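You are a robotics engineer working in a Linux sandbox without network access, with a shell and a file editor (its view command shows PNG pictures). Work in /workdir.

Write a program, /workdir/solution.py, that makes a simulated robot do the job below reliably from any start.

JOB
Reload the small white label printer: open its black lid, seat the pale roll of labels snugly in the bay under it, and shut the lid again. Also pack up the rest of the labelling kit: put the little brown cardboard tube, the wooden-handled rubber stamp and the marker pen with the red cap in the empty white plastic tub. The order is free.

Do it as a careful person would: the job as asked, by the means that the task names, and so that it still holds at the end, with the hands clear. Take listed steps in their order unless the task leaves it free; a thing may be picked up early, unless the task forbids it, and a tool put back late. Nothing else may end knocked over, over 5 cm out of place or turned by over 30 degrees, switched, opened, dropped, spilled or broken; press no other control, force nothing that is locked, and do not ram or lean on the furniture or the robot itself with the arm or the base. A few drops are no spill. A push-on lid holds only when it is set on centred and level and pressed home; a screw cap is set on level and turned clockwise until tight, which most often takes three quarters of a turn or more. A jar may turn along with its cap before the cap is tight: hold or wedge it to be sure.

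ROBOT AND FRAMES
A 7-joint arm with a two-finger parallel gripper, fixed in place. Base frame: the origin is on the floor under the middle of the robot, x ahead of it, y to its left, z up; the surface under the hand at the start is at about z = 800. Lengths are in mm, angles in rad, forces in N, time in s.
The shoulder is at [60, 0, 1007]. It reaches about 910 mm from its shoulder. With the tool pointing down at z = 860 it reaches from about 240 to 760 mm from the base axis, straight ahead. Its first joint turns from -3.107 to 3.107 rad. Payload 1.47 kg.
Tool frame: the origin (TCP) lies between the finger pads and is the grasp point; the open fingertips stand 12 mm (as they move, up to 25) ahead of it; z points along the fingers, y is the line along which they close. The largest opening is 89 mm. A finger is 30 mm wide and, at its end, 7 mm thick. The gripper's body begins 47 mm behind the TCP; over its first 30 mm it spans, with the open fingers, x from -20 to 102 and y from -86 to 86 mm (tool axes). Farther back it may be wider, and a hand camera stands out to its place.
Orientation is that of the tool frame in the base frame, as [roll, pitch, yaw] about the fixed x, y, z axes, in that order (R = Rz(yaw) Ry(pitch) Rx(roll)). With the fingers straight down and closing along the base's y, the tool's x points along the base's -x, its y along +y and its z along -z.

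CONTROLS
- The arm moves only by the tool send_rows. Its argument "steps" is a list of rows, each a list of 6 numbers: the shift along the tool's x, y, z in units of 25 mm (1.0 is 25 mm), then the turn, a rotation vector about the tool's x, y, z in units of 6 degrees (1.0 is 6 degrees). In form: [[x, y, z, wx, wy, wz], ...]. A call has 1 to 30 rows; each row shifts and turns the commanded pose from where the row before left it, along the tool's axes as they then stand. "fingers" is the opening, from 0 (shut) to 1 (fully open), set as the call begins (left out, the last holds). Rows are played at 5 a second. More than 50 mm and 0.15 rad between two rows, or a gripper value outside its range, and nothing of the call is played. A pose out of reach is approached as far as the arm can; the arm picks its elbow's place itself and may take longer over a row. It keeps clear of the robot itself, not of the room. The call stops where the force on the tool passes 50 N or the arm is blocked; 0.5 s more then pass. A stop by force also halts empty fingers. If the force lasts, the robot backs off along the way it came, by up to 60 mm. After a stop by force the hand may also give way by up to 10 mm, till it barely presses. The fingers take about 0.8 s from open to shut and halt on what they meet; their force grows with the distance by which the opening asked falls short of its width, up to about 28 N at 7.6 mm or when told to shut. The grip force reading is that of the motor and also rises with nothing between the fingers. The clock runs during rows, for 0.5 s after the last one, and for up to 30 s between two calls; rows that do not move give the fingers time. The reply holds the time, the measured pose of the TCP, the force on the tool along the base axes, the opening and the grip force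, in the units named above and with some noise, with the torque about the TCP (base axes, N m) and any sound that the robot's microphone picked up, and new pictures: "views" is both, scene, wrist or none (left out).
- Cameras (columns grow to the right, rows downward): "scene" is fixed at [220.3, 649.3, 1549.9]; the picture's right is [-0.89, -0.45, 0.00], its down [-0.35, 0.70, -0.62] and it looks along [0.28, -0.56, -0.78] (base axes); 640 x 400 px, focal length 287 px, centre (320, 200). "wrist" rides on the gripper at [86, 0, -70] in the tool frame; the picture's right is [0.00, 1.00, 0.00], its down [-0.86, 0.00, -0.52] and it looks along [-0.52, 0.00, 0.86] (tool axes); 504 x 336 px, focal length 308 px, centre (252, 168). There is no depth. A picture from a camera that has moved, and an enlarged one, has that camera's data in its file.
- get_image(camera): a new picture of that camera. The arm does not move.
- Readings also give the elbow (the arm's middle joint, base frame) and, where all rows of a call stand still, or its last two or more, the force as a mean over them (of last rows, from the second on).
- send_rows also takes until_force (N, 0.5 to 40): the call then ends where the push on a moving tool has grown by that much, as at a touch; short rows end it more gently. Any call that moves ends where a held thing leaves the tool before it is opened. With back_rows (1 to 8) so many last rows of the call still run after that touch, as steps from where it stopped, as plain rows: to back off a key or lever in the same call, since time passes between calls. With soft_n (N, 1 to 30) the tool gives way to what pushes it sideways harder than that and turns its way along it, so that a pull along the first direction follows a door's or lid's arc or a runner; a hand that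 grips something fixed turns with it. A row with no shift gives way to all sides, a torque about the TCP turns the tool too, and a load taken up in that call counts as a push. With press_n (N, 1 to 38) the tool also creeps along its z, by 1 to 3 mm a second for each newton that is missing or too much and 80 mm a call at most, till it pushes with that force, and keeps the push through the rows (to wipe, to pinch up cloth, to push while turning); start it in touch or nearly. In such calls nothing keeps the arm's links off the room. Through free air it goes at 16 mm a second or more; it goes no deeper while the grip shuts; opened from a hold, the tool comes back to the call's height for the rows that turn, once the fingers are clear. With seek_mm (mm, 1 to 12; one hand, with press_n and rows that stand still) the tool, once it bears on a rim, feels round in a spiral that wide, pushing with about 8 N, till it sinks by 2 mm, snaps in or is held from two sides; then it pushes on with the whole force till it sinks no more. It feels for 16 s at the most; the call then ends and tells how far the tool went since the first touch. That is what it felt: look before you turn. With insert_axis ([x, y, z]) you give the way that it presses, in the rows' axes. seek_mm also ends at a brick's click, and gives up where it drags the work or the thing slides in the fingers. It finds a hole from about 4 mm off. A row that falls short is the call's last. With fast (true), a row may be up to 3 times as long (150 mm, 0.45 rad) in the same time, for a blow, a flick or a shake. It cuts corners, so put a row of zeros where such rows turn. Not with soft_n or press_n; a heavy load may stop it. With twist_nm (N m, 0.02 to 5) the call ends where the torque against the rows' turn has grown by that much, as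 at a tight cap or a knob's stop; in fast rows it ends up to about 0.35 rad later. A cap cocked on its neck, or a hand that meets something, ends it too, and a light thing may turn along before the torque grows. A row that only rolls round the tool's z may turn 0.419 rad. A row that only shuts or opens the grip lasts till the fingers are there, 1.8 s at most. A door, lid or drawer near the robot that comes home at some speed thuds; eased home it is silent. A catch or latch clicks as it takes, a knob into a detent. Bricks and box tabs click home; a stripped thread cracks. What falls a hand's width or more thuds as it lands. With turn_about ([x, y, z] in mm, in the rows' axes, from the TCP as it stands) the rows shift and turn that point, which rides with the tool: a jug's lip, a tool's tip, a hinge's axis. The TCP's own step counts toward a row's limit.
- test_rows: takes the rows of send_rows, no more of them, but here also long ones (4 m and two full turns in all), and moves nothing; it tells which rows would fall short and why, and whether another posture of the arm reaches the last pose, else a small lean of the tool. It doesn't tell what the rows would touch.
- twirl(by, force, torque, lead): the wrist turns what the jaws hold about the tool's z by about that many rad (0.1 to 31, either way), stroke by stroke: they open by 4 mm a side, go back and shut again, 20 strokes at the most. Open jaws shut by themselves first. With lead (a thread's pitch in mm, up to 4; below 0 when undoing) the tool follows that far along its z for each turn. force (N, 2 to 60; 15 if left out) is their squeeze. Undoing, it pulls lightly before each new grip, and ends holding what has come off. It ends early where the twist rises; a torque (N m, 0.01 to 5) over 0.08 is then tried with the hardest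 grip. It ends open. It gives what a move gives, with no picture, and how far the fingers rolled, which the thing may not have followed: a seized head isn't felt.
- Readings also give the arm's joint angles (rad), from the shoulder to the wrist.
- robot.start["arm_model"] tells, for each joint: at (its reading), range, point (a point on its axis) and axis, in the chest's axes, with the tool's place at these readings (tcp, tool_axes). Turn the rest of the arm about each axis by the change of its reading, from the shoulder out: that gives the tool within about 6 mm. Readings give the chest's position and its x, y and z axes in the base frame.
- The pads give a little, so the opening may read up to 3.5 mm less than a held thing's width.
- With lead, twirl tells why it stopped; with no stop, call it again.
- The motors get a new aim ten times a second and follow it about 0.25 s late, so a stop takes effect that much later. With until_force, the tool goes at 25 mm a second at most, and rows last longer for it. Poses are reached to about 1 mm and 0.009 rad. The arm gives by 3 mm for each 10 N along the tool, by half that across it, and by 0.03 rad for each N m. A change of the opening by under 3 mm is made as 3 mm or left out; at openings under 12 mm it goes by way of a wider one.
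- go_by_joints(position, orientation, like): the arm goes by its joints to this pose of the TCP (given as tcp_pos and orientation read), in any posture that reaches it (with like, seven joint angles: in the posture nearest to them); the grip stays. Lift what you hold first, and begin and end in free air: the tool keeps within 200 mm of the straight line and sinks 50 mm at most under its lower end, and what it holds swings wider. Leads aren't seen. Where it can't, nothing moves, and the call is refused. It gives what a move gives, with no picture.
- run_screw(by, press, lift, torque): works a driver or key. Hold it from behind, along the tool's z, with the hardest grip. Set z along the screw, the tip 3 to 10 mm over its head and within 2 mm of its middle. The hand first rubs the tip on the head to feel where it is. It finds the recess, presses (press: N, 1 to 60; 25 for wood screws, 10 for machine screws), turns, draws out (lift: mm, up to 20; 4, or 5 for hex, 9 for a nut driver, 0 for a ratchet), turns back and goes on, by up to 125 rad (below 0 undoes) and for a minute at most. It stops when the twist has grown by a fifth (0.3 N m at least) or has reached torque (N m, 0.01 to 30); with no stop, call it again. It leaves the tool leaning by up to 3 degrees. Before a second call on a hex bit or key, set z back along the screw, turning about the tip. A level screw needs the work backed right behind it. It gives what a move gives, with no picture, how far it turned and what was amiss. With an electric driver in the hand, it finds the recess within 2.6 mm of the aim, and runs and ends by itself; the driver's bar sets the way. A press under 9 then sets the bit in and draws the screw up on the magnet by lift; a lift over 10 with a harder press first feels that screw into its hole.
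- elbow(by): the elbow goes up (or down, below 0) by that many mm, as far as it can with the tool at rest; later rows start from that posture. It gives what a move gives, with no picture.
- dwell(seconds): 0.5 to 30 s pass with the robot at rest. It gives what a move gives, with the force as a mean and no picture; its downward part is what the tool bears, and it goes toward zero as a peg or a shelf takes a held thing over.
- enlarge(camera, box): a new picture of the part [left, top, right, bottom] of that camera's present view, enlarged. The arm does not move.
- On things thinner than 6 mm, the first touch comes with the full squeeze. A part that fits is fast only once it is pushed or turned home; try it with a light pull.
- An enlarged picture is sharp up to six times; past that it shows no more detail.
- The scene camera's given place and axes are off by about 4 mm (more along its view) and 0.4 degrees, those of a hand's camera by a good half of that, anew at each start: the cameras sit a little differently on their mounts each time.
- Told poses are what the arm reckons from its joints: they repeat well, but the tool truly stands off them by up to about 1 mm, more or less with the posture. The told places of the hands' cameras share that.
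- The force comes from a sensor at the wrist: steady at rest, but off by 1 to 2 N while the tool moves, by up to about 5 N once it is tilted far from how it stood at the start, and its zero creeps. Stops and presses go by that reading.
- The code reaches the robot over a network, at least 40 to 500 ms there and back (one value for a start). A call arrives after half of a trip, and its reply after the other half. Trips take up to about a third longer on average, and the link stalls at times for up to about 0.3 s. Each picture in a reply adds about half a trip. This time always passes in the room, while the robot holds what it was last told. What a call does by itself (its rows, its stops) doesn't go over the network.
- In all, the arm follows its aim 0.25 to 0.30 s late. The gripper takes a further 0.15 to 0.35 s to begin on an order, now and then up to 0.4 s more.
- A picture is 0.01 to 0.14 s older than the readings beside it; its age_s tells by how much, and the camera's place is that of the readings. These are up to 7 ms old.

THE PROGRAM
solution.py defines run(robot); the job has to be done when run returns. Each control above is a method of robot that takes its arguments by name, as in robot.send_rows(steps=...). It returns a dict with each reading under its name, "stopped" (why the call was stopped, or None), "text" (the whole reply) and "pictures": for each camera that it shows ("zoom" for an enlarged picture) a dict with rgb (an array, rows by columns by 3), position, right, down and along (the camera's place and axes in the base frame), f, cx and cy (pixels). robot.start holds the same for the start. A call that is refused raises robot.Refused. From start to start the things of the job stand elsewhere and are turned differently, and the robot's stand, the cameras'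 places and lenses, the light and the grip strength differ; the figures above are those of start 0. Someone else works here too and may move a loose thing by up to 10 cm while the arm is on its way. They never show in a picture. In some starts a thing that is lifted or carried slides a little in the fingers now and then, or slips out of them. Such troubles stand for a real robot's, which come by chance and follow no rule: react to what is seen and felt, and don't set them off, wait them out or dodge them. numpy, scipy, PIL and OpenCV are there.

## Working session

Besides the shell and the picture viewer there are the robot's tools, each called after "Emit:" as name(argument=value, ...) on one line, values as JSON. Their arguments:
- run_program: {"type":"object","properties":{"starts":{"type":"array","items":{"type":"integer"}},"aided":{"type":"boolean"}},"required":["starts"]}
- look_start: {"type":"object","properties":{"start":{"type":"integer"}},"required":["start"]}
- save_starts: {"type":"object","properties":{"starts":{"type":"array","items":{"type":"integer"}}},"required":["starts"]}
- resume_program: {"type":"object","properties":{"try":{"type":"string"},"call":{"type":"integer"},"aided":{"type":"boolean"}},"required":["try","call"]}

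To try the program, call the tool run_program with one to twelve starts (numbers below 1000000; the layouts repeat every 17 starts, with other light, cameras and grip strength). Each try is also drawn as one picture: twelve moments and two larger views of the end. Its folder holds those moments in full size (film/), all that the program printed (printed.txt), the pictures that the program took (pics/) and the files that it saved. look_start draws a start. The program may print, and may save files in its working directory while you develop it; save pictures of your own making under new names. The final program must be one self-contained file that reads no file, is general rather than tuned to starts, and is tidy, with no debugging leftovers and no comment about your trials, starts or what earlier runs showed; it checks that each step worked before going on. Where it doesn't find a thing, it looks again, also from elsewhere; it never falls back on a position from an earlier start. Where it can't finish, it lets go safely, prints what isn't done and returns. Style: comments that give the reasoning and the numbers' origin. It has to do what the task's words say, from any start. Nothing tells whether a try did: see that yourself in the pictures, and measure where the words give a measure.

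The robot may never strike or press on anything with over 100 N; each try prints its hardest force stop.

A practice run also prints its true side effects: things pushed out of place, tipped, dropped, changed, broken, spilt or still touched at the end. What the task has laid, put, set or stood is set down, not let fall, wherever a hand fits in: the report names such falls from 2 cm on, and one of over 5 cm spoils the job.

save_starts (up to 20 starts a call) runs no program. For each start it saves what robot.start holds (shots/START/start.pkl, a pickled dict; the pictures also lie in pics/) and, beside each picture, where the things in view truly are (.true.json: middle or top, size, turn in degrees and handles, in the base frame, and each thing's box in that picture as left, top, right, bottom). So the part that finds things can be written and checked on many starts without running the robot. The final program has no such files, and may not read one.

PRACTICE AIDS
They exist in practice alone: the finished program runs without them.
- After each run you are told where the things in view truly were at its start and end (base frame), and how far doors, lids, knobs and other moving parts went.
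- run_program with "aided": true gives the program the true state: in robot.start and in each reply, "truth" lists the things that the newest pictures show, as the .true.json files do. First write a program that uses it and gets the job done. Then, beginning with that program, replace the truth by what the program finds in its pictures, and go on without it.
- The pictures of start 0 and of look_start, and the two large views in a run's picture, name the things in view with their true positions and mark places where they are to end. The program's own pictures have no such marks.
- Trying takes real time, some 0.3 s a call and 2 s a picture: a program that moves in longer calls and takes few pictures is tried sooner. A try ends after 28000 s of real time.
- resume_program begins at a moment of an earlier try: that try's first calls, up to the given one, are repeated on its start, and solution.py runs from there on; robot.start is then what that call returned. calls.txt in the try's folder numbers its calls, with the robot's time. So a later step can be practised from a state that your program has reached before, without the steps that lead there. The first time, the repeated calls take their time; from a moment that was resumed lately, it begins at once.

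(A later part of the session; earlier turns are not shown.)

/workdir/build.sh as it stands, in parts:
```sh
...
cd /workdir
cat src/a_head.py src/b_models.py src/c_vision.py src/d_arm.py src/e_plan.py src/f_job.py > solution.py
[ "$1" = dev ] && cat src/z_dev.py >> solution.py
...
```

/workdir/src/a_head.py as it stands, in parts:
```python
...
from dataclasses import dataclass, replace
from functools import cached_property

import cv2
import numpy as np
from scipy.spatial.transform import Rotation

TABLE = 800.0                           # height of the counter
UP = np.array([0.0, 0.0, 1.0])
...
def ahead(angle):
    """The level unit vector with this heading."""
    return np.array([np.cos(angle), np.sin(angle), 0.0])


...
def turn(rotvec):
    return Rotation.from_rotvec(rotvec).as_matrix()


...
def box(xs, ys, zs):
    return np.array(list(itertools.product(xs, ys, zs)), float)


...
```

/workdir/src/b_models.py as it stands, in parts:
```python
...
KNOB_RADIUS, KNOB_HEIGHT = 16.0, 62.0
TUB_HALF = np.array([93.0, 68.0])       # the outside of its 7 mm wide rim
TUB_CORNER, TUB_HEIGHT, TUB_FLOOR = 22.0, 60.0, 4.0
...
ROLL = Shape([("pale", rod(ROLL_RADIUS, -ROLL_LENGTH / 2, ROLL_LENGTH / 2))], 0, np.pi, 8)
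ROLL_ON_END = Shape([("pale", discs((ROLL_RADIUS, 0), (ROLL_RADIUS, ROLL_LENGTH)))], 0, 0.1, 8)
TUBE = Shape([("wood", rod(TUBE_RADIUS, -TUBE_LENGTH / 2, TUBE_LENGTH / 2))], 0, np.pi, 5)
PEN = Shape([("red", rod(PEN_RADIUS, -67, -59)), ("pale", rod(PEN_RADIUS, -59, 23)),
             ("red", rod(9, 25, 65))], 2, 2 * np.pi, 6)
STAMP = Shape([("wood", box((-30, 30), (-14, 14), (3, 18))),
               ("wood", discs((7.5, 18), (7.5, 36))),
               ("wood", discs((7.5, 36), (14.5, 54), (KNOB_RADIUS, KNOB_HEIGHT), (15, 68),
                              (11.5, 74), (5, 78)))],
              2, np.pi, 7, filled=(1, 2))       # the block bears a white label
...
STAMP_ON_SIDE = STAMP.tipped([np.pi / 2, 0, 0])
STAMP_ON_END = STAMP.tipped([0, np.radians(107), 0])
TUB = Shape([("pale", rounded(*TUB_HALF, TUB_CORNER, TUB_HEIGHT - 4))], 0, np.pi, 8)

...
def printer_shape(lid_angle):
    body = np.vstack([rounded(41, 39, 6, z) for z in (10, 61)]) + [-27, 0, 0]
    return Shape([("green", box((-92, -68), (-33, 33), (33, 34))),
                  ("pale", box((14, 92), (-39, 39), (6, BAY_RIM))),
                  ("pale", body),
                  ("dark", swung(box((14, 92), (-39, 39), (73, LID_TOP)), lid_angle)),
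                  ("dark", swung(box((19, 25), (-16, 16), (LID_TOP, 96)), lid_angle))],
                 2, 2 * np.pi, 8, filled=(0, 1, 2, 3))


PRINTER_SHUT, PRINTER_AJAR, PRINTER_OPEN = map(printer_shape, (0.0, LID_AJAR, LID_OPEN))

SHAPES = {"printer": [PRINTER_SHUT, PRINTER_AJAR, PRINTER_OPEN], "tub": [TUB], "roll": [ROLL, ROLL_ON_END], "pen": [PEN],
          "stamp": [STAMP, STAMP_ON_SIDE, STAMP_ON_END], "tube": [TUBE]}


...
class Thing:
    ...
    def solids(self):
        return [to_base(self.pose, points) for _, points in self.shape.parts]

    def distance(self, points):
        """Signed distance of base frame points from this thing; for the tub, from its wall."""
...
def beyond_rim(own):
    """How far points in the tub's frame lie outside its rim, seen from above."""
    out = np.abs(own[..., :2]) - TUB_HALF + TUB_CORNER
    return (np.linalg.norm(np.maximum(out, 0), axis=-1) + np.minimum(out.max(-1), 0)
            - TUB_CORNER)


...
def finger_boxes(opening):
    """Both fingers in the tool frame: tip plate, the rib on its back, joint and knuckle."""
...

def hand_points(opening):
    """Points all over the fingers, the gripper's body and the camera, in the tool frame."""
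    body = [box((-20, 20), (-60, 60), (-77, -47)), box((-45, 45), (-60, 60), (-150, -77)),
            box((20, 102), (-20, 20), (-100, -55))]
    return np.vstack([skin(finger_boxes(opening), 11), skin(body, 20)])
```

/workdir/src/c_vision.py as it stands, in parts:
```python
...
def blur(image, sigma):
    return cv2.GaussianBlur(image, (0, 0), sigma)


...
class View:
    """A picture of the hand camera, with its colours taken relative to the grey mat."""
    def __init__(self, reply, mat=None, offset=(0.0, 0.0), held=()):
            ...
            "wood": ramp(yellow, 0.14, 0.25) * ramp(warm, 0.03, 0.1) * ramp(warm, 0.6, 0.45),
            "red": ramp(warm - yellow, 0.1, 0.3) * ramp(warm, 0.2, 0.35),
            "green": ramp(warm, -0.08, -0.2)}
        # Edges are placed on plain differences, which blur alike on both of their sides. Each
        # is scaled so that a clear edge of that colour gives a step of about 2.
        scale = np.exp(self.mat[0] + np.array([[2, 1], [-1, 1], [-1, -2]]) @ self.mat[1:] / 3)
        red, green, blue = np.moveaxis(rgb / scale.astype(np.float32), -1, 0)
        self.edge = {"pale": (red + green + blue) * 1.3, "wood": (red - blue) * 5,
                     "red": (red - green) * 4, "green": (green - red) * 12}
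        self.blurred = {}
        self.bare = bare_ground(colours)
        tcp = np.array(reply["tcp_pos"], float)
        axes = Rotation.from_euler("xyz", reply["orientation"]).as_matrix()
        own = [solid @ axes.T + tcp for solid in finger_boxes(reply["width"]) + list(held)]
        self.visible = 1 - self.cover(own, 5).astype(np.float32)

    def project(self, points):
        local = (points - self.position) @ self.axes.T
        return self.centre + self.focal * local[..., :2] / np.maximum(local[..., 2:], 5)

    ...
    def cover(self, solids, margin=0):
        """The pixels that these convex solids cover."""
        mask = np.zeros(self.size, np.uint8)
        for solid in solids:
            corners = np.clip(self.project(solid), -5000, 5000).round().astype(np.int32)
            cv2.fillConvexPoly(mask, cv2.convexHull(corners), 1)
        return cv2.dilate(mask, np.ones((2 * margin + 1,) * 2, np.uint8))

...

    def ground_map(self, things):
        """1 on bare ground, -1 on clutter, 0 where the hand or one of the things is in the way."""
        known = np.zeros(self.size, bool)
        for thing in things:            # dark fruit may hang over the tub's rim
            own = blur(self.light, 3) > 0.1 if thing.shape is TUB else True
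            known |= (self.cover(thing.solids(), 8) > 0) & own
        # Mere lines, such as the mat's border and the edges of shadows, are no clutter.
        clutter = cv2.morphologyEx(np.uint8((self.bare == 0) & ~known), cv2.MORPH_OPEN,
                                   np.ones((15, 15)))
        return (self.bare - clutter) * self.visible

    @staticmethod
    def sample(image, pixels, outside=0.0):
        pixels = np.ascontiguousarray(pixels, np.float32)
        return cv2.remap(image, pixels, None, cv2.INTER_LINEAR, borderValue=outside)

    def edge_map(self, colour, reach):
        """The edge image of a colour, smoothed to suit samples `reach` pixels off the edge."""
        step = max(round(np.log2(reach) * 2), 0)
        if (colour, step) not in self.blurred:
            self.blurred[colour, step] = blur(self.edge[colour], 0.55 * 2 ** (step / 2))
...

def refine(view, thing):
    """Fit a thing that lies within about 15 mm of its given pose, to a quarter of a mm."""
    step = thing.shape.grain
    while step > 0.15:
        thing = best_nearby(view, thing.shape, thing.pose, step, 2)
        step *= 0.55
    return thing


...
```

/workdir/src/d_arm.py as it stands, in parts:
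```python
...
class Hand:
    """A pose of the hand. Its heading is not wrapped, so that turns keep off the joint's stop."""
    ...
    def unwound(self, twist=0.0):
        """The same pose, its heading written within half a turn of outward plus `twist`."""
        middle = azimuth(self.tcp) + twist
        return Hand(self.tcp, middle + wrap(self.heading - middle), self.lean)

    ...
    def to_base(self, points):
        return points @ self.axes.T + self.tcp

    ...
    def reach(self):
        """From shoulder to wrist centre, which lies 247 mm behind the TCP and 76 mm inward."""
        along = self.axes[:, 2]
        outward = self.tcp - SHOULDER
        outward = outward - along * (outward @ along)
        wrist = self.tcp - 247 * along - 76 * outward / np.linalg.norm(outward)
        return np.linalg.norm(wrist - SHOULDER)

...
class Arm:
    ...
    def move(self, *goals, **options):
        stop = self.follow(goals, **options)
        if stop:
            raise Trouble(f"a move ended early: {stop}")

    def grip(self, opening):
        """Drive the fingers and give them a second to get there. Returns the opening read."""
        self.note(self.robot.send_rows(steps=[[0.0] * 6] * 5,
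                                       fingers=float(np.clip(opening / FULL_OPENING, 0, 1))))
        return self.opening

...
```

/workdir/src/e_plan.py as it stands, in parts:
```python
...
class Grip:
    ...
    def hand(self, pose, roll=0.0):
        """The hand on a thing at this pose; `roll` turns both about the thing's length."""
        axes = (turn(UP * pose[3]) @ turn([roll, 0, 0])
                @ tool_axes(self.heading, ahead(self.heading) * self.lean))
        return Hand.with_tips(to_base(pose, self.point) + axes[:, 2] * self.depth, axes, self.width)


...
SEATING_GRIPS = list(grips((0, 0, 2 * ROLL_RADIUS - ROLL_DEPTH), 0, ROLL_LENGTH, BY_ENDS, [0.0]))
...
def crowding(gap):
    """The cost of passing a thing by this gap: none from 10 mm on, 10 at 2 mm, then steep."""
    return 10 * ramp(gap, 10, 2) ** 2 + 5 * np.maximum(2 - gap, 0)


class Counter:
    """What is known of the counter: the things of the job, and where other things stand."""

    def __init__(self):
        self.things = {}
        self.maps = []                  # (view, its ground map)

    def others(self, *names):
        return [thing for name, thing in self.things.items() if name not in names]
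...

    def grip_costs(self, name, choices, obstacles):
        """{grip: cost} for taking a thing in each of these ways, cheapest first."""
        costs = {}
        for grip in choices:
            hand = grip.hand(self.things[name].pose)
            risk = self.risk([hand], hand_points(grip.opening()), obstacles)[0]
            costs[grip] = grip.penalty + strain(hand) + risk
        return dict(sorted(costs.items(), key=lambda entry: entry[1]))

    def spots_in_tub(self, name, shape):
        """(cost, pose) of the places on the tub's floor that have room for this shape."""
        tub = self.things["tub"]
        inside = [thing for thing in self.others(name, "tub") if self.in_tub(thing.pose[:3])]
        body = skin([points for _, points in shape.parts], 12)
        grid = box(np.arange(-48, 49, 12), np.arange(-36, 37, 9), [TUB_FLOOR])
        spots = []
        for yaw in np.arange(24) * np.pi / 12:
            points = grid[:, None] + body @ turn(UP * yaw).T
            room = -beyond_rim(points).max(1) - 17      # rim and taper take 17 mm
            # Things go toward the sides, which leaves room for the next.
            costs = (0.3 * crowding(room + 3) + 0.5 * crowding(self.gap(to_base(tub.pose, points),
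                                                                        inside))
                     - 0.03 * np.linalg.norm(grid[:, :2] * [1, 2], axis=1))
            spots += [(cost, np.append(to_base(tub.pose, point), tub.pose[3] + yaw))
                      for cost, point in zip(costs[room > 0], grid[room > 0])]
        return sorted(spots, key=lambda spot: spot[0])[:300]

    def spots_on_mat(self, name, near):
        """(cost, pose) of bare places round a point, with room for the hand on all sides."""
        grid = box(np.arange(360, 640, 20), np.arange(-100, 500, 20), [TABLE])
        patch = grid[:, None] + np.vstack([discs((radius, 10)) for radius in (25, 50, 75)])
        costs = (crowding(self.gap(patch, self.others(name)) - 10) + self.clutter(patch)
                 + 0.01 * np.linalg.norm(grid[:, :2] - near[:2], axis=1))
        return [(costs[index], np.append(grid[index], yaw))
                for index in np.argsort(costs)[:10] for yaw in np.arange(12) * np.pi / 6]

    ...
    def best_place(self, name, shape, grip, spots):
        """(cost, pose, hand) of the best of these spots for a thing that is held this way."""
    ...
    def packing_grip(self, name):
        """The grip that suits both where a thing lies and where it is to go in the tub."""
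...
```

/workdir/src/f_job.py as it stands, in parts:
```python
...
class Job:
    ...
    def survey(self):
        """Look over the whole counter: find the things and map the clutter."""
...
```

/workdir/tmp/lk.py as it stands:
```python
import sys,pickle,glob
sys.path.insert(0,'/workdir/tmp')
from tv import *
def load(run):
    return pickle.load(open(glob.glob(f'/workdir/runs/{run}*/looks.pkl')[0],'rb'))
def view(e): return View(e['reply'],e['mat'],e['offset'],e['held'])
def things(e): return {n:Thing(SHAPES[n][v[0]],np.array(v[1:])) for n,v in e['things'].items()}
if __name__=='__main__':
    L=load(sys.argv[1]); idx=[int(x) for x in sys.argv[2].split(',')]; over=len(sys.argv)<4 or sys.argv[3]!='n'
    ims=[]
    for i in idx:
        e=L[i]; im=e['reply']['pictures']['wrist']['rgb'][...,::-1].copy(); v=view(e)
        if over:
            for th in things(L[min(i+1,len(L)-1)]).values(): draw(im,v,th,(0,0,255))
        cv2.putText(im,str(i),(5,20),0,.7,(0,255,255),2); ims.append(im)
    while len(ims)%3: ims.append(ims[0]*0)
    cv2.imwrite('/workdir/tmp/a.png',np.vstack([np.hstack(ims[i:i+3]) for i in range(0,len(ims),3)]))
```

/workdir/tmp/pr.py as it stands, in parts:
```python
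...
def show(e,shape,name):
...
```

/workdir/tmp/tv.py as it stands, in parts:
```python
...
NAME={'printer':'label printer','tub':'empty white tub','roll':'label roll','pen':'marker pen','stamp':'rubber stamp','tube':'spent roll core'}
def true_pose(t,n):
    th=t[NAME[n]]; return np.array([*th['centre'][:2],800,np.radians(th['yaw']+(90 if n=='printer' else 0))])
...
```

View /workdir/tmp/a.png

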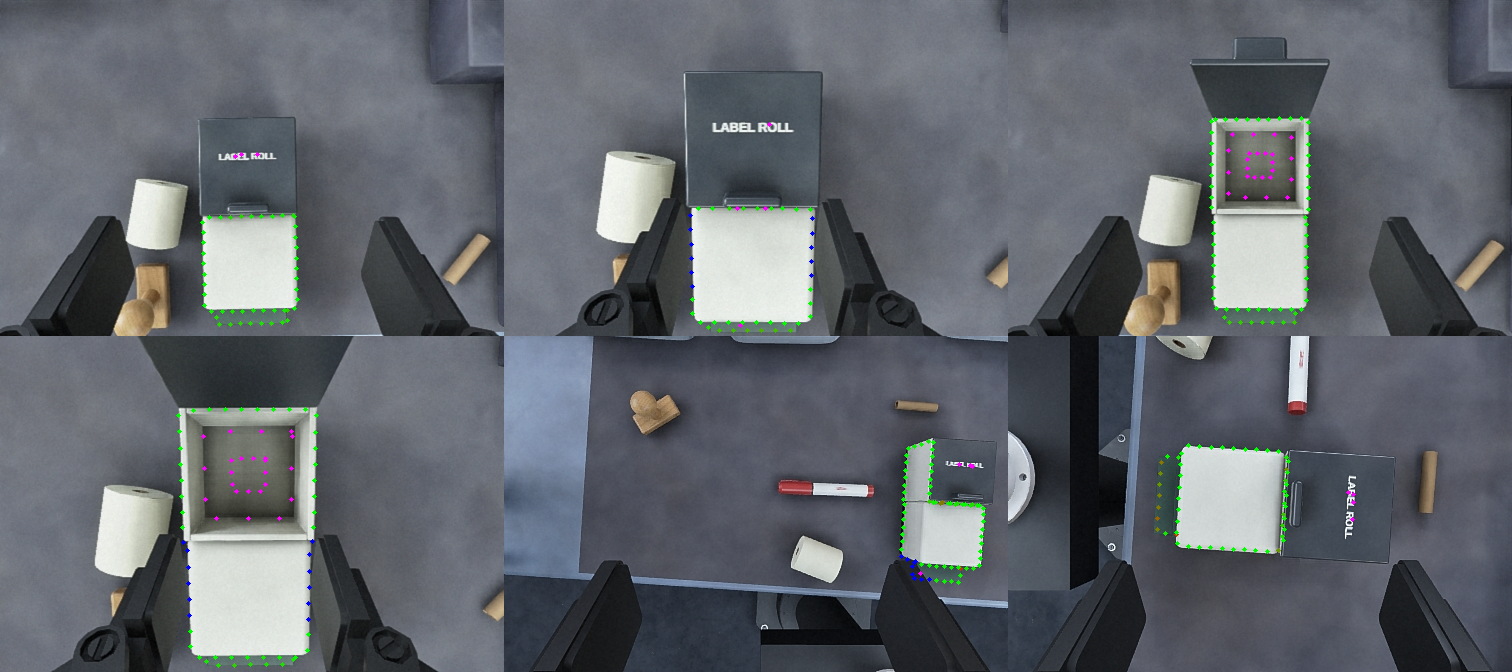

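```bash
cd /workdir && python - <<'E'
import re
def sub(f,a,b,n=1):
    s=open(f).read(); assert s.count(a)>=1,(f,a); open(f,'w').write(s.replace(a,b) if n==0 else s.replace(a,b,n))
A,B,C,D,P='src/a_head.py','src/b_models.py','src/c_vision.py','src/d_arm.py','src/e_plan.py'
sub(A,"from functools import cached_property\n","from functools import cached_property, lru_cache, partial\n")
sub(A,"from scipy.spatial","from scipy import ndimage\nfrom scipy.spatial")
sub(B,"TUB_HALF = np.array([93.0, 68.0]) ","TUB_HALF = np.array([92.5, 67.5]) ")
sub(B,"TUB_HEIGHT - 4))]","TUB_HEIGHT - 1))]")
sub(B,"2, 2 * np.pi, 8, filled=(0, 1, 2, 3))","2, 2 * np.pi, 8, filled=(0, 2, 3))     # the open bay is dark with shadow")
sub(B,'''SHAPES = {"printer": [PRINTER_SHUT, PRINTER_AJAR, PRINTER_OPEN], "tub": [TUB], "roll": [ROLL, ROLL_ON_END], "pen": [PEN],
          "stamp": [STAMP, STAMP_ON_SIDE, STAMP_ON_END], "tube": [TUBE]}''','''SHAPES = {"printer": [PRINTER_SHUT, PRINTER_AJAR, PRINTER_OPEN], "tub": [TUB],
          "roll": [ROLL, ROLL_ON_END], "pen": [PEN],
          "stamp": [STAMP, STAMP_ON_SIDE, STAMP_ON_END], "tube": [TUBE]}''')
sub(B,"def hand_points(opening):","@lru_cache\ndef hand_points(opening):")
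sub(B,"            box((20, 102), (-20, 20), (-100, -55))]","            box((-45, 45), (-45, 45), (-220, -150)), box((20, 102), (-20, 20), (-100, -55))]")
sub(C,"(green - red) * 12","(green - red) * 16")
s=open(C).read()
a=s.index("    def ground_map"); b=s.index("    @staticmethod\n    def sample")
s=s[:a]+'''    def ground_map(self, things):
        """1 on bare ground and on these things, -1 on clutter, 0 where it does not show."""
        known, near = self.bare > 0, self.bare > 0
        for thing in things:            # dark fruit may hang over the tub's rim
            own = blur(self.light, 3) > 0.1 if thing.shape is TUB else True
            known = known | (self.cover(thing.solids()) > 0) & own
            near = near | (self.cover(thing.solids(), 8) > 0) & own
        # Mere lines, such as the mat's border and the edges of shadows, are no clutter.
        clutter = cv2.morphologyEx(np.uint8(~near), cv2.MORPH_OPEN, np.ones((15, 15)))
        return (np.float32(known) - clutter) * self.visible

'''+s[b:]
s=s.replace('''def refine(view, thing):
    """Fit a thing that lies within about 15 mm of its given pose, to a quarter of a mm."""
    step = thing.shape.grain
''','''def refine(view, thing, step=None):
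    """Fit a thing that lies within two steps of its given pose, to a quarter of a mm."""
    step = step or thing.shape.grain
''')
open(C,'w').write(s)

s=open(P).read()
a=s.index("class Counter:"); b=s.index("    def grip_costs")
s=s[:a]+'''class Clutter:
    """Where things that are no part of the job may stand, as a cost for each place in space.

    A place is clear once some picture shows bare ground behind it. How high the clutter is
    stays unknown, so high places count less: heaps of fruit end 125 mm above the counter, and
    little passes 200 mm. What shows nearer than x = 340 is the robot's own foot.
    """
    CORNER, CELL = np.array([340.0, -350.0, TABLE]), np.array([4.0, 4.0, 25.0])
    CELLS = (150, 275, 10)
    CHANCE = np.interp(np.arange(10) * 25, [125, 150, 200, 225], [1, 0.1, 0.05, 0])

    def __init__(self):
        self.suspect, self.clear = np.zeros((2, *self.CELLS), bool)
        self.costs = np.zeros(self.CELLS)

    def add(self, view, things):
        places = self.CORNER + np.indices(self.CELLS).reshape(3, self.CELLS[0], -1).T * self.CELL
        marks = view.sample(view.ground_map(things), view.project(places)).T.reshape(self.CELLS)
        self.suspect |= marks < -0.5
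        self.clear |= marks > 0.5
        for level, chance in enumerate(self.CHANCE):
            blocked = np.uint8(self.suspect & ~self.clear)[..., level]
            outside, inside = (cv2.distanceTransform(mask, cv2.DIST_L2, 5)
                               for mask in (1 - blocked, blocked.copy()))
            self.costs[..., level] = chance * crowding((outside - inside) * self.CELL[0])
        # The hand comes from above, so a place costs as much as any over it.
        self.costs = np.maximum.accumulate(self.costs[..., ::-1], axis=2)[..., ::-1]

    def cost(self, points):
        """The cost of the worst point in each set of points."""
        cells = np.moveaxis((points - self.CORNER) / self.CELL, -1, 0)
        return ndimage.map_coordinates(self.costs, cells, order=1).max(-1)


class Counter:
    """What is known of the counter: the things of the job, and the clutter round them."""

    def __init__(self):
        self.things = {}
        self.clutter = Clutter()

    def others(self, *names):
        return [thing for name, thing in self.things.items() if name not in names]

    @staticmethod
    def gap(points, things):
        """The least distance of each set of points from these things."""
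        return np.min([thing.distance(points).min(-1) for thing in things]
                      + [np.full(points.shape[:-2], 100.0)], axis=0)

    def risk(self, hands, points, things):
        """The cost of lowering these tool frame points to each of these poses."""
        points = np.array([hand.to_base(points) for hand in hands])
        gap = np.minimum(self.gap(points, things), self.gap(points[:, ::3] + UP * 35, things))
        return crowding(gap) + self.clutter.cost(points)

'''+s[b:]
s=s.replace('''            points = grid[:, None] + body @ turn(UP * yaw).T
            room = -beyond_rim(points).max(1) - 17      # rim and taper take 17 mm
            # Things go toward the sides, which leaves room for the next.
            costs = (0.3 * crowding(room + 3) + 0.5 * crowding(self.gap(to_base(tub.pose, points),
                                                                        inside))
                     - 0.03 * np.linalg.norm(grid[:, :2] * [1, 2], axis=1))
''','''            points = grid[:, None] + body @ turn(UP * yaw).T
            room = -beyond_rim(points).max(1) - 17      # rim and taper take 17 mm
            points = to_base(tub.pose, points)
            # Things go toward the sides, which leaves room for the next.
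            costs = (0.3 * crowding(room + 3) + 0.5 * crowding(self.gap(points, inside))
                     + self.clutter.cost(points)
                     - 0.03 * np.linalg.norm(grid[:, :2] * [1, 2], axis=1))
''')
s=s.replace("- 10) + self.clutter(patch)","- 10) + self.clutter.cost(patch)")
open(P,'w').write(s)
E
cat > tmp/tp.py <<'E'
from lk import *
exec(''.join(open('/workdir/src/'+f).read() for f in ('d_arm.py','e_plan.py')))
def sets():
    for f in sorted(glob.glob('/workdir/runs/010_*/survey.pkl')):
        out,t=pickle.load(open(f,'rb')); mat=View(out[1]).mat
        yield f[-14:-11],[View(r,mat) for r in out],t
ims=[]
for tag,views,t in sets():
    c=Counter()
    for n in NAME: c.things[n]=Thing(SHAPES[n][0],true_pose(t,n))
    t0=time.time()
    for v in views: c.clutter.add(v,c.things.values())
    print(tag,'tub',c.things['tub'].pose.round(1),f'{time.time()-t0:.1f}s')
    K=c.clutter; im=np.clip(np.dstack([K.costs[...,0]*12,K.costs[...,3]*12,K.costs[...,7]*100]),0,255).astype(np.uint8)[::-1,::-1]
    im=cv2.resize(im,None,fx=2,fy=2,interpolation=0)
    def px(p): return np.c_[(K.CELLS[1]-.5-(p[:,1]-K.CORNER[1])/4)*2,(K.CELLS[0]-.5-(p[:,0]-K.CORNER[0])/4)*2].astype(np.int32)
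    for n in ('pen','tube','stamp'):
        t0=time.time(); g=c.packing_grip(n); th=c.things[n]; h=g.hand(th.pose)
        pc=c.grip_costs(n,[g],c.others(n))[g]; t1=time.time()
        cost,pose,hp=c.best_place(n,th.shape,g,c.spots_in_tub(n,th.shape))
        pts=hp.to_base(hand_points(g.width+10))[None]
        print(f'  {n} w{g.width:.0f} l{np.degrees(g.lean):.0f} p{g.play:.0f} h{np.degrees(h.heading):.0f} c{pc:.1f} | {cost:.1f} h{np.degrees(hp.heading):.0f}',np.degrees(hp.lean).round()[:2],f'r{hp.reach():.0f} gap{c.gap(pts,c.others(n))[0]:.1f} cl{c.clutter.cost(pts)[0]:.1f} {t1-t0:.1f}+{time.time()-t1:.1f}s')
        c.things[n]=Thing(th.shape,pose)
    for th in c.things.values():
        for so in th.solids(): cv2.polylines(im,[cv2.convexHull(px(so))],True,(0,0,255),1)
    ims.append(im)
    c.things['printer'].shape=PRINTER_OPEN
    print('  roll',[round(float(x),1) for x in c.grip_costs('roll',SEATING_GRIPS,c.others('roll')).values()])
while len(ims)%3: ims.append(ims[0]*0)
cv2.imwrite('/workdir/tmp/a.png',np.vstack([np.hstack(ims[i:i+3]) for i in range(0,len(ims),3)]))
E
cd tmp && python tp.py
```

```text
t17 tub [ 691.  -128.   800.     1.5] 0.2s
  pen w17 l24 p11 h-92 c24.2 | 37.3 h-64 [ 11. -22.] r511 gap2.6 cl18.4 0.8+0.2s
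  tube w12 l-24 p11 h85 c12.1 | 31.7 h113 [ 21. -17.] r495 gap-0.0 cl5.4 6.7+1.0s
  stamp w32 l24 p11 h1 c3.2 | 20.0 h-49 [ 16. -18.] r480 gap13.0 cl2.7 1.2+0.3s
  roll [0.0, 1.0, 2.4, 3.4]
t18 tub [593.   44.  800.    1.8] 0.2s
  pen w17 l12 p11 h11 c9.5 | 1.7 h-49 [ 8. -9.] r442 gap9.0 cl0.0 1.1+0.2s
  tube w12 l24 p11 h70 c32.2 | 3.3 h-14 [ 16. -29.] r395 gap7.2 cl1.9 2.4+0.7s
  stamp w32 l0 p11 h15 c0.0 | 1.0 h-19 [0. 0.] r488 gap14.2 cl2.4 0.7+0.2s
  roll [0.0, 1.0, 53.0, 54.0]
t19 tub [ 725.  -133.   800.     1.4] 0.1s
  pen w17 l-24 p11 h-1 c4.6 | 43.4 h113 [  9. -22.] r541 gap-0.9 cl6.1 0.5+0.1s
  tube w12 l24 p6 h24 c52.9 | 31.2 h-70 [ 20. -18.] r525 gap-0.0 cl7.2 2.0+0.9s
  stamp w32 l-24 p11 h-5 c1.3 | 21.4 h128 [ 15. -19.] r519 gap13.0 cl0.2 0.9+0.2s
  roll [53.1, 54.1, 126.4, 127.4]
t20 tub [ 6.34e+02 -6.80e+01  8.00e+02 -3.00e-01] 0.1s
  pen w17 l12 p11 h17 c3.8 | 1.4 h0 [ 12. -12.] r446 gap7.8 cl0.3 0.4+0.2s
  tube w57 l0 p11 h5 c3.9 | 4.0 h89 [0. 0.] r498 gap5.0 cl0.0 1.1+0.2s
  stamp w32 l-24 p11 h8 c2.4 | 11.4 h119 [ 12. -21.] r429 gap13.0 cl0.1 0.5+0.2s
  roll [56.5, 57.5, 102.4, 103.4]
t21 tub [787.   21.  800.    1.6] 0.1s
  pen w17 l-12 p11 h22 c0.6 | 33.2 h90 [ 12. -12.] r567 gap-2.3 cl1.8 0.5+0.2s
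  tube w12 l0 p11 h38 c4.7 | 37.2 h91 [24.  0.] r559 gap-1.2 cl6.6 3.1+0.7s
  stamp w32 l-24 p11 h2 c3.3 | 26.4 h136 [ 17. -17.] r577 gap13.0 cl2.2 0.6+0.2s
  roll [0.3, 1.3, 2.5, 3.4]
t22 tub [681.  86. 800.   0.] 0.1s
  pen w17 l0 p11 h114 c3.6 | 0.9 h31 [0. 0.] r544 gap12.5 cl0.4 0.4+0.1s
  tube w12 l12 p6 h53 c5.7 | 2.6 h64 [27. -1.] r485 gap8.9 cl2.4 0.6+0.6s
  stamp w32 l12 p11 h87 c0.6 | 1.8 h-29 [10. -6.] r488 gap8.6 cl0.0 0.6+0.2s
  roll [0.0, 1.0, 53.0, 54.0]
t23 tub [727.   78.  800.    1.7] 0.1s
  pen w17 l24 p11 h16 c28.8 | 48.0 h-101 [  8. -26.] r569 gap-3.3 cl9.4 1.3+0.3s
  tube w12 l24 p11 h72 c7.1 | 60.7 h-103 [ 19. -28.] r509 gap-3.3 cl19.9 6.7+1.1s
  stamp w32 l-12 p11 h13 c0.6 | 23.3 h157 [11. -5.] r562 gap15.6 cl3.0 1.1+0.3s
  roll [0.0, 1.0, 53.0, 54.0]
t24 tub [700.   83.  800.   -1.6] 0.2s
  pen w17 l-12 p11 h-16 c2.4 | 2.5 h-90 [ 0. 12.] r569 gap10.9 cl0.6 0.4+0.2s
  tube w57 l-24 p6 h143 c13.6 | 62.0 h-0 [-24.   0.] r653 gap5.1 cl5.4 1.4+0.2s
  stamp w32 l24 p11 h34 c1.3 | 17.7 h15 [23.  6.] r483 gap13.9 cl0.2 0.6+0.2s
  roll [2.1, 2.9, 3.1, 3.9]
t25 tub [635.  128.  800.   -1.8] 0.1s
  pen w17 l-12 p6 h-9 c4.4 | 5.4 h-75 [-3. 12.] r523 gap7.9 cl3.1 1.2+0.3s
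  tube w57 l-12 p11 h106 c4.3 | 16.0 h15 [-12.  -3.] r549 gap1.0 cl1.8 1.1+0.2s
  stamp w32 l0 p11 h-14 c0.0 | 3.8 h15 [0. 0.] r553 gap14.2 cl2.0 0.7+0.2s
  roll [0.0, 1.0, 2.4, 3.4]
```

View /workdir/tmp/a.png

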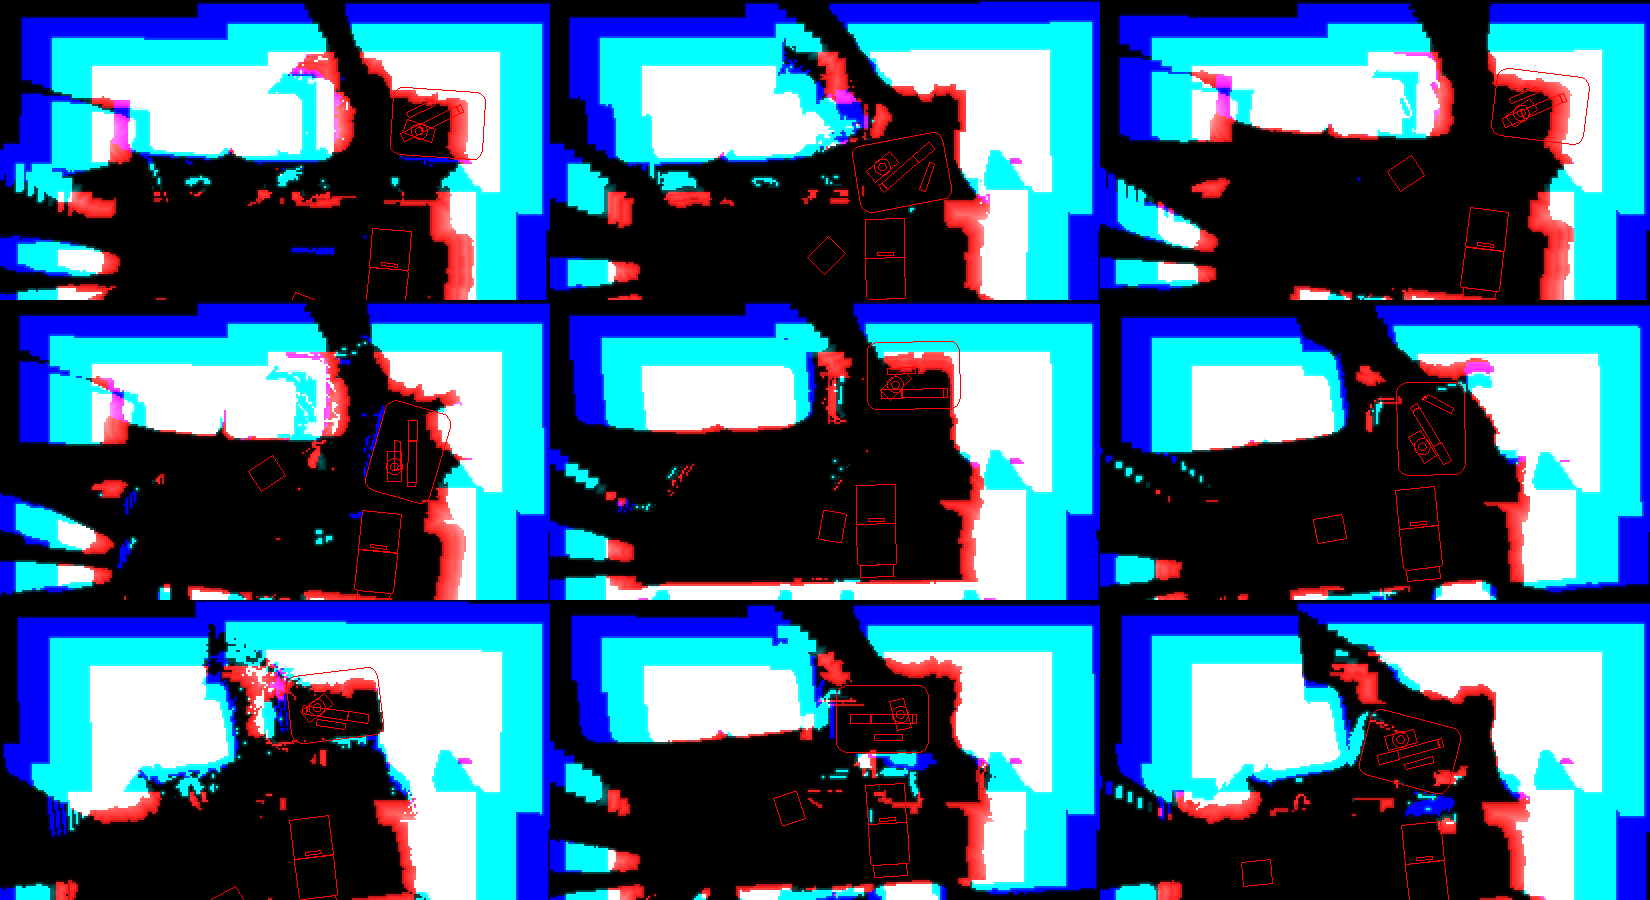

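```bash
cd /workdir && cat src/a_head.py src/b_models.py src/c_vision.py src/d_arm.py > solution.py && cat >> solution.py <<'E'
import pickle
def run(robot):
    arm=Arm(robot); sc=robot.start['pictures']['scene']; out=[]
    cam=np.array(sc['position']); al=np.array(sc['along'])
    p=cam+al*470
    # tool x (camera side) away from the scene camera, and then sideways
    h=np.arctan2(al[1],al[0])
    for dh,op in ((0,27),(0,67),(np.pi/2,27)):
        lean=ahead(h)*-0.55
        arm.move(Hand(p,h+dh,lean).unwound(),opening=op); arm.grip(op)
        px=(arm.hand.to_base(np.array([0,0,-60.]))-cam)@np.array([sc['right'],sc['down'],sc['along']]).T
        c=np.array([sc['cx'],sc['cy']])+sc['f']*px[:2]/px[2]
        r=robot.enlarge(camera='scene',box=[int(c[0]-100),int(c[1]-80),int(c[0]+100),int(c[1]+80)])
        out.append((r['pictures']['zoom'],arm.hand.tcp,arm.hand.axes,arm.opening))
    pickle.dump(out,open('g.pkl','wb'))
E
```

```text
(no output)
```

Emit:
run_program(starts=[0], aided=true)

```text
start 0: the program ran to its end; ended at 18 s after 10 calls; force stops 0; side effects: none; picture: runs/015_start0/film.png
truly, at the start (base frame, mm): label roll lid middle [436.0, -33.0, 876.0], turned to -0.0 degrees (shut 0.0, open 105.0); label roll middle [321.0, 138.0, 824.0], turned -111.0 degrees; spent roll core middle [541.0, -11.0, 806.0], turned 85.0 degrees; empty white tub middle [691.0, -128.0, 830.0], turned 86.0 degrees; rubber stamp middle [528.0, 367.0, 839.0], turned 121.0 degrees; marker pen middle [422.0, 123.0, 809.0], turned 88.0 degrees; label printer middle [386.0, -29.0, 836.0], turned -94.0 degrees; lime middle [667.0, 182.0, 828.0], turned -146.0 degrees; lime middle [675.0, 234.0, 831.0], turned 97.0 degrees; lime middle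 [704.0, 200.0, 853.0], turned -53.0 degrees; lime middle [708.0, 151.0, 856.0], turned -173.0 degrees; lime middle [675.0, 124.0, 829.0], turned 169.0 degrees; avocado middle [671.0, 353.0, 835.0], turned -11.0 degrees; lime tub middle [700.0, 180.0, 835.0], turned 89.0 degrees; water mister trigger middle [423.0, 609.0, 980.0], turned to -0.0 degrees (shut 0.0, open 20.0)
truly, at the end (base frame, mm): label roll lid middle [436.0, -33.0, 876.0], turned to -0.0 degrees (shut 0.0, open 105.0); label roll middle [321.0, 138.0, 824.0], turned -111.0 degrees; empty white tub middle [691.0, -128.0, 830.0], turned 86.0 degrees; rubber stamp middle [528.0, 367.0, 839.0], turned 121.0 degrees; marker pen middle [422.0, 123.0, 809.0], turned 88.0 degrees; water mister trigger middle [423.0, 609.0, 980.0], turned to -0.0 degrees (shut 0.0, open 20.0); water mister middle [425.0, 640.0, 912.0], turned 86.0 degrees
truly, parts that move: label roll lid turns from 0 (shut) to 105 (open) degrees: -0 at the start, -0 to -0 on the way, -0 at the end; water mister trigger turns from 0 (shut) to 20 (open) degrees: -0 at the start, -0 to -0 on the way, -0 at the end
```

```bash
cd /workdir/tmp && cat > gs.py <<'E'
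from tv import *
out=pickle.load(open('/workdir/runs/015_start0/g.pkl','rb')); ims=[]
for z,tcp,ax,op in out:
    im=z['rgb'][...,::-1].copy(); A=np.array([z['right'],z['down'],z['along']])
    im=np.clip((im/255.)**.6*255,0,255).astype(np.uint8)
    def pr(p):
        l=(p@ax.T+tcp-z['position'])@A.T; return np.array([z['cx'],z['cy']])+z['f']*l[:,:2]/l[:,2:]
    body=[box((-20, 20), (-60, 60), (-77, -47)), box((-45, 45), (-60, 60), (-150, -77)), box((20, 102), (-20, 20), (-100, -55))]
    for s in finger_boxes(op)+body: cv2.polylines(im,[cv2.convexHull(pr(s).astype(np.int32))],True,(0,0,255),1)
    print(im.shape,z['f'],((tcp-z['position'])@A.T).round(),(ax.T@A[2]).round(2),op); ims.append(im)
cv2.imwrite('a.png',np.hstack(ims))
E
python gs.py
```

```text
(400, 640, 3) 717.4 [ -0.  -0. 470.] [0.94 0.   0.34] 26.8
(400, 640, 3) 717.4 [  0.   0. 470.] [0.94 0.   0.34] 66.8
(400, 640, 3) 717.4 [  0.   0. 470.] [0.   0.94 0.34] 26.8
```

View /workdir/tmp/a.png

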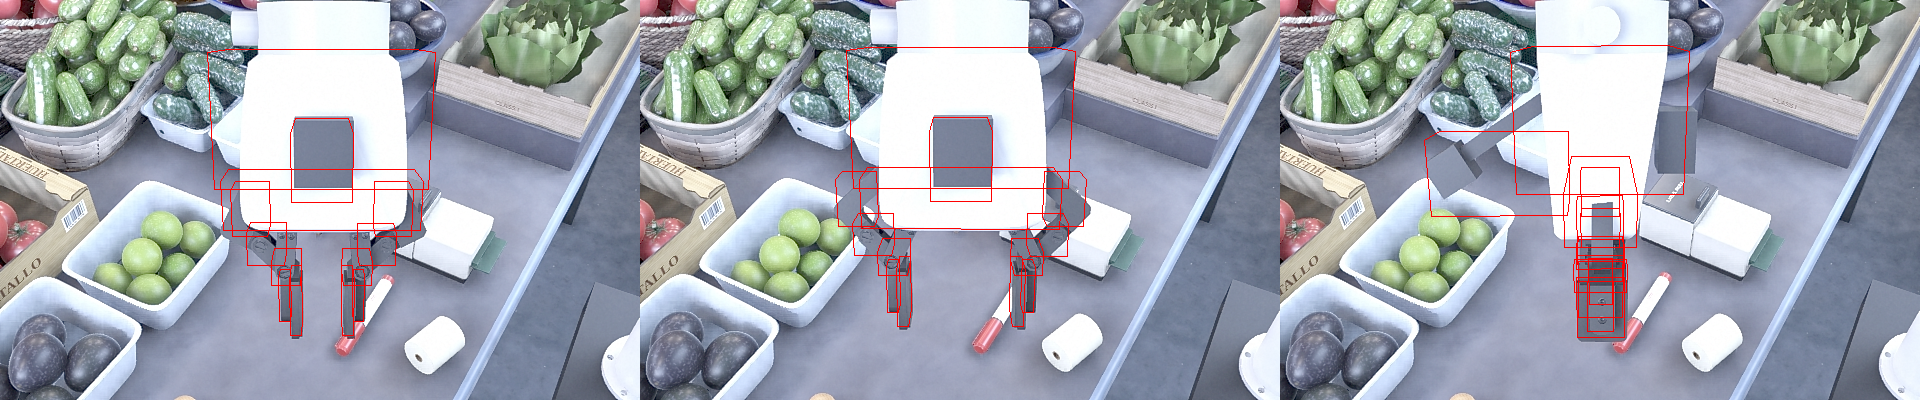

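```bash
cd /workdir/tmp && cat > gs2.py <<'E'
from tv import *
out=pickle.load(open('/workdir/runs/015_start0/g.pkl','rb')); ims=[]
for k,(z,tcp,ax,op) in enumerate(out):
    im=z['rgb'][...,::-1].copy(); A=np.array([z['right'],z['down'],z['along']])
    im=np.clip((im/255.)**.8*255,0,255).astype(np.uint8)
    S=3; u,w=np.meshgrid(np.arange(-110,110,1/S) if k==2 else np.arange(-85,85,1/S),np.arange(-170,35,1/S))
    p=np.dstack([u,0*u,w]) if k==2 else np.dstack([0*u,u,w])
    l=(p@ax.T+tcp-z['position'])@A.T; px=np.array([z['cx'],z['cy']])-.5+z['f']*l[...,:2]/l[...,2:]
    r=cv2.remap(im,px.astype(np.float32),None,cv2.INTER_CUBIC)
    for g in range(-100,101,20):
        x=int((g-u[0,0])*S); cv2.line(r,(x,0),(x,2000),(0,0,255),1); cv2.putText(r,str(g),(x+2,12),0,.4,(0,0,200),1)
    for g in range(-160,31,20):
        y=int((g+170)*S); cv2.line(r,(0,y),(2000,y),(0,0,255),1); cv2.putText(r,str(g),(2,y-2),0,.4,(0,0,200),1)
    ims.append(r)
cv2.imwrite('a.png',np.hstack(ims))
E
python gs2.py
```

```text
(no output)
```

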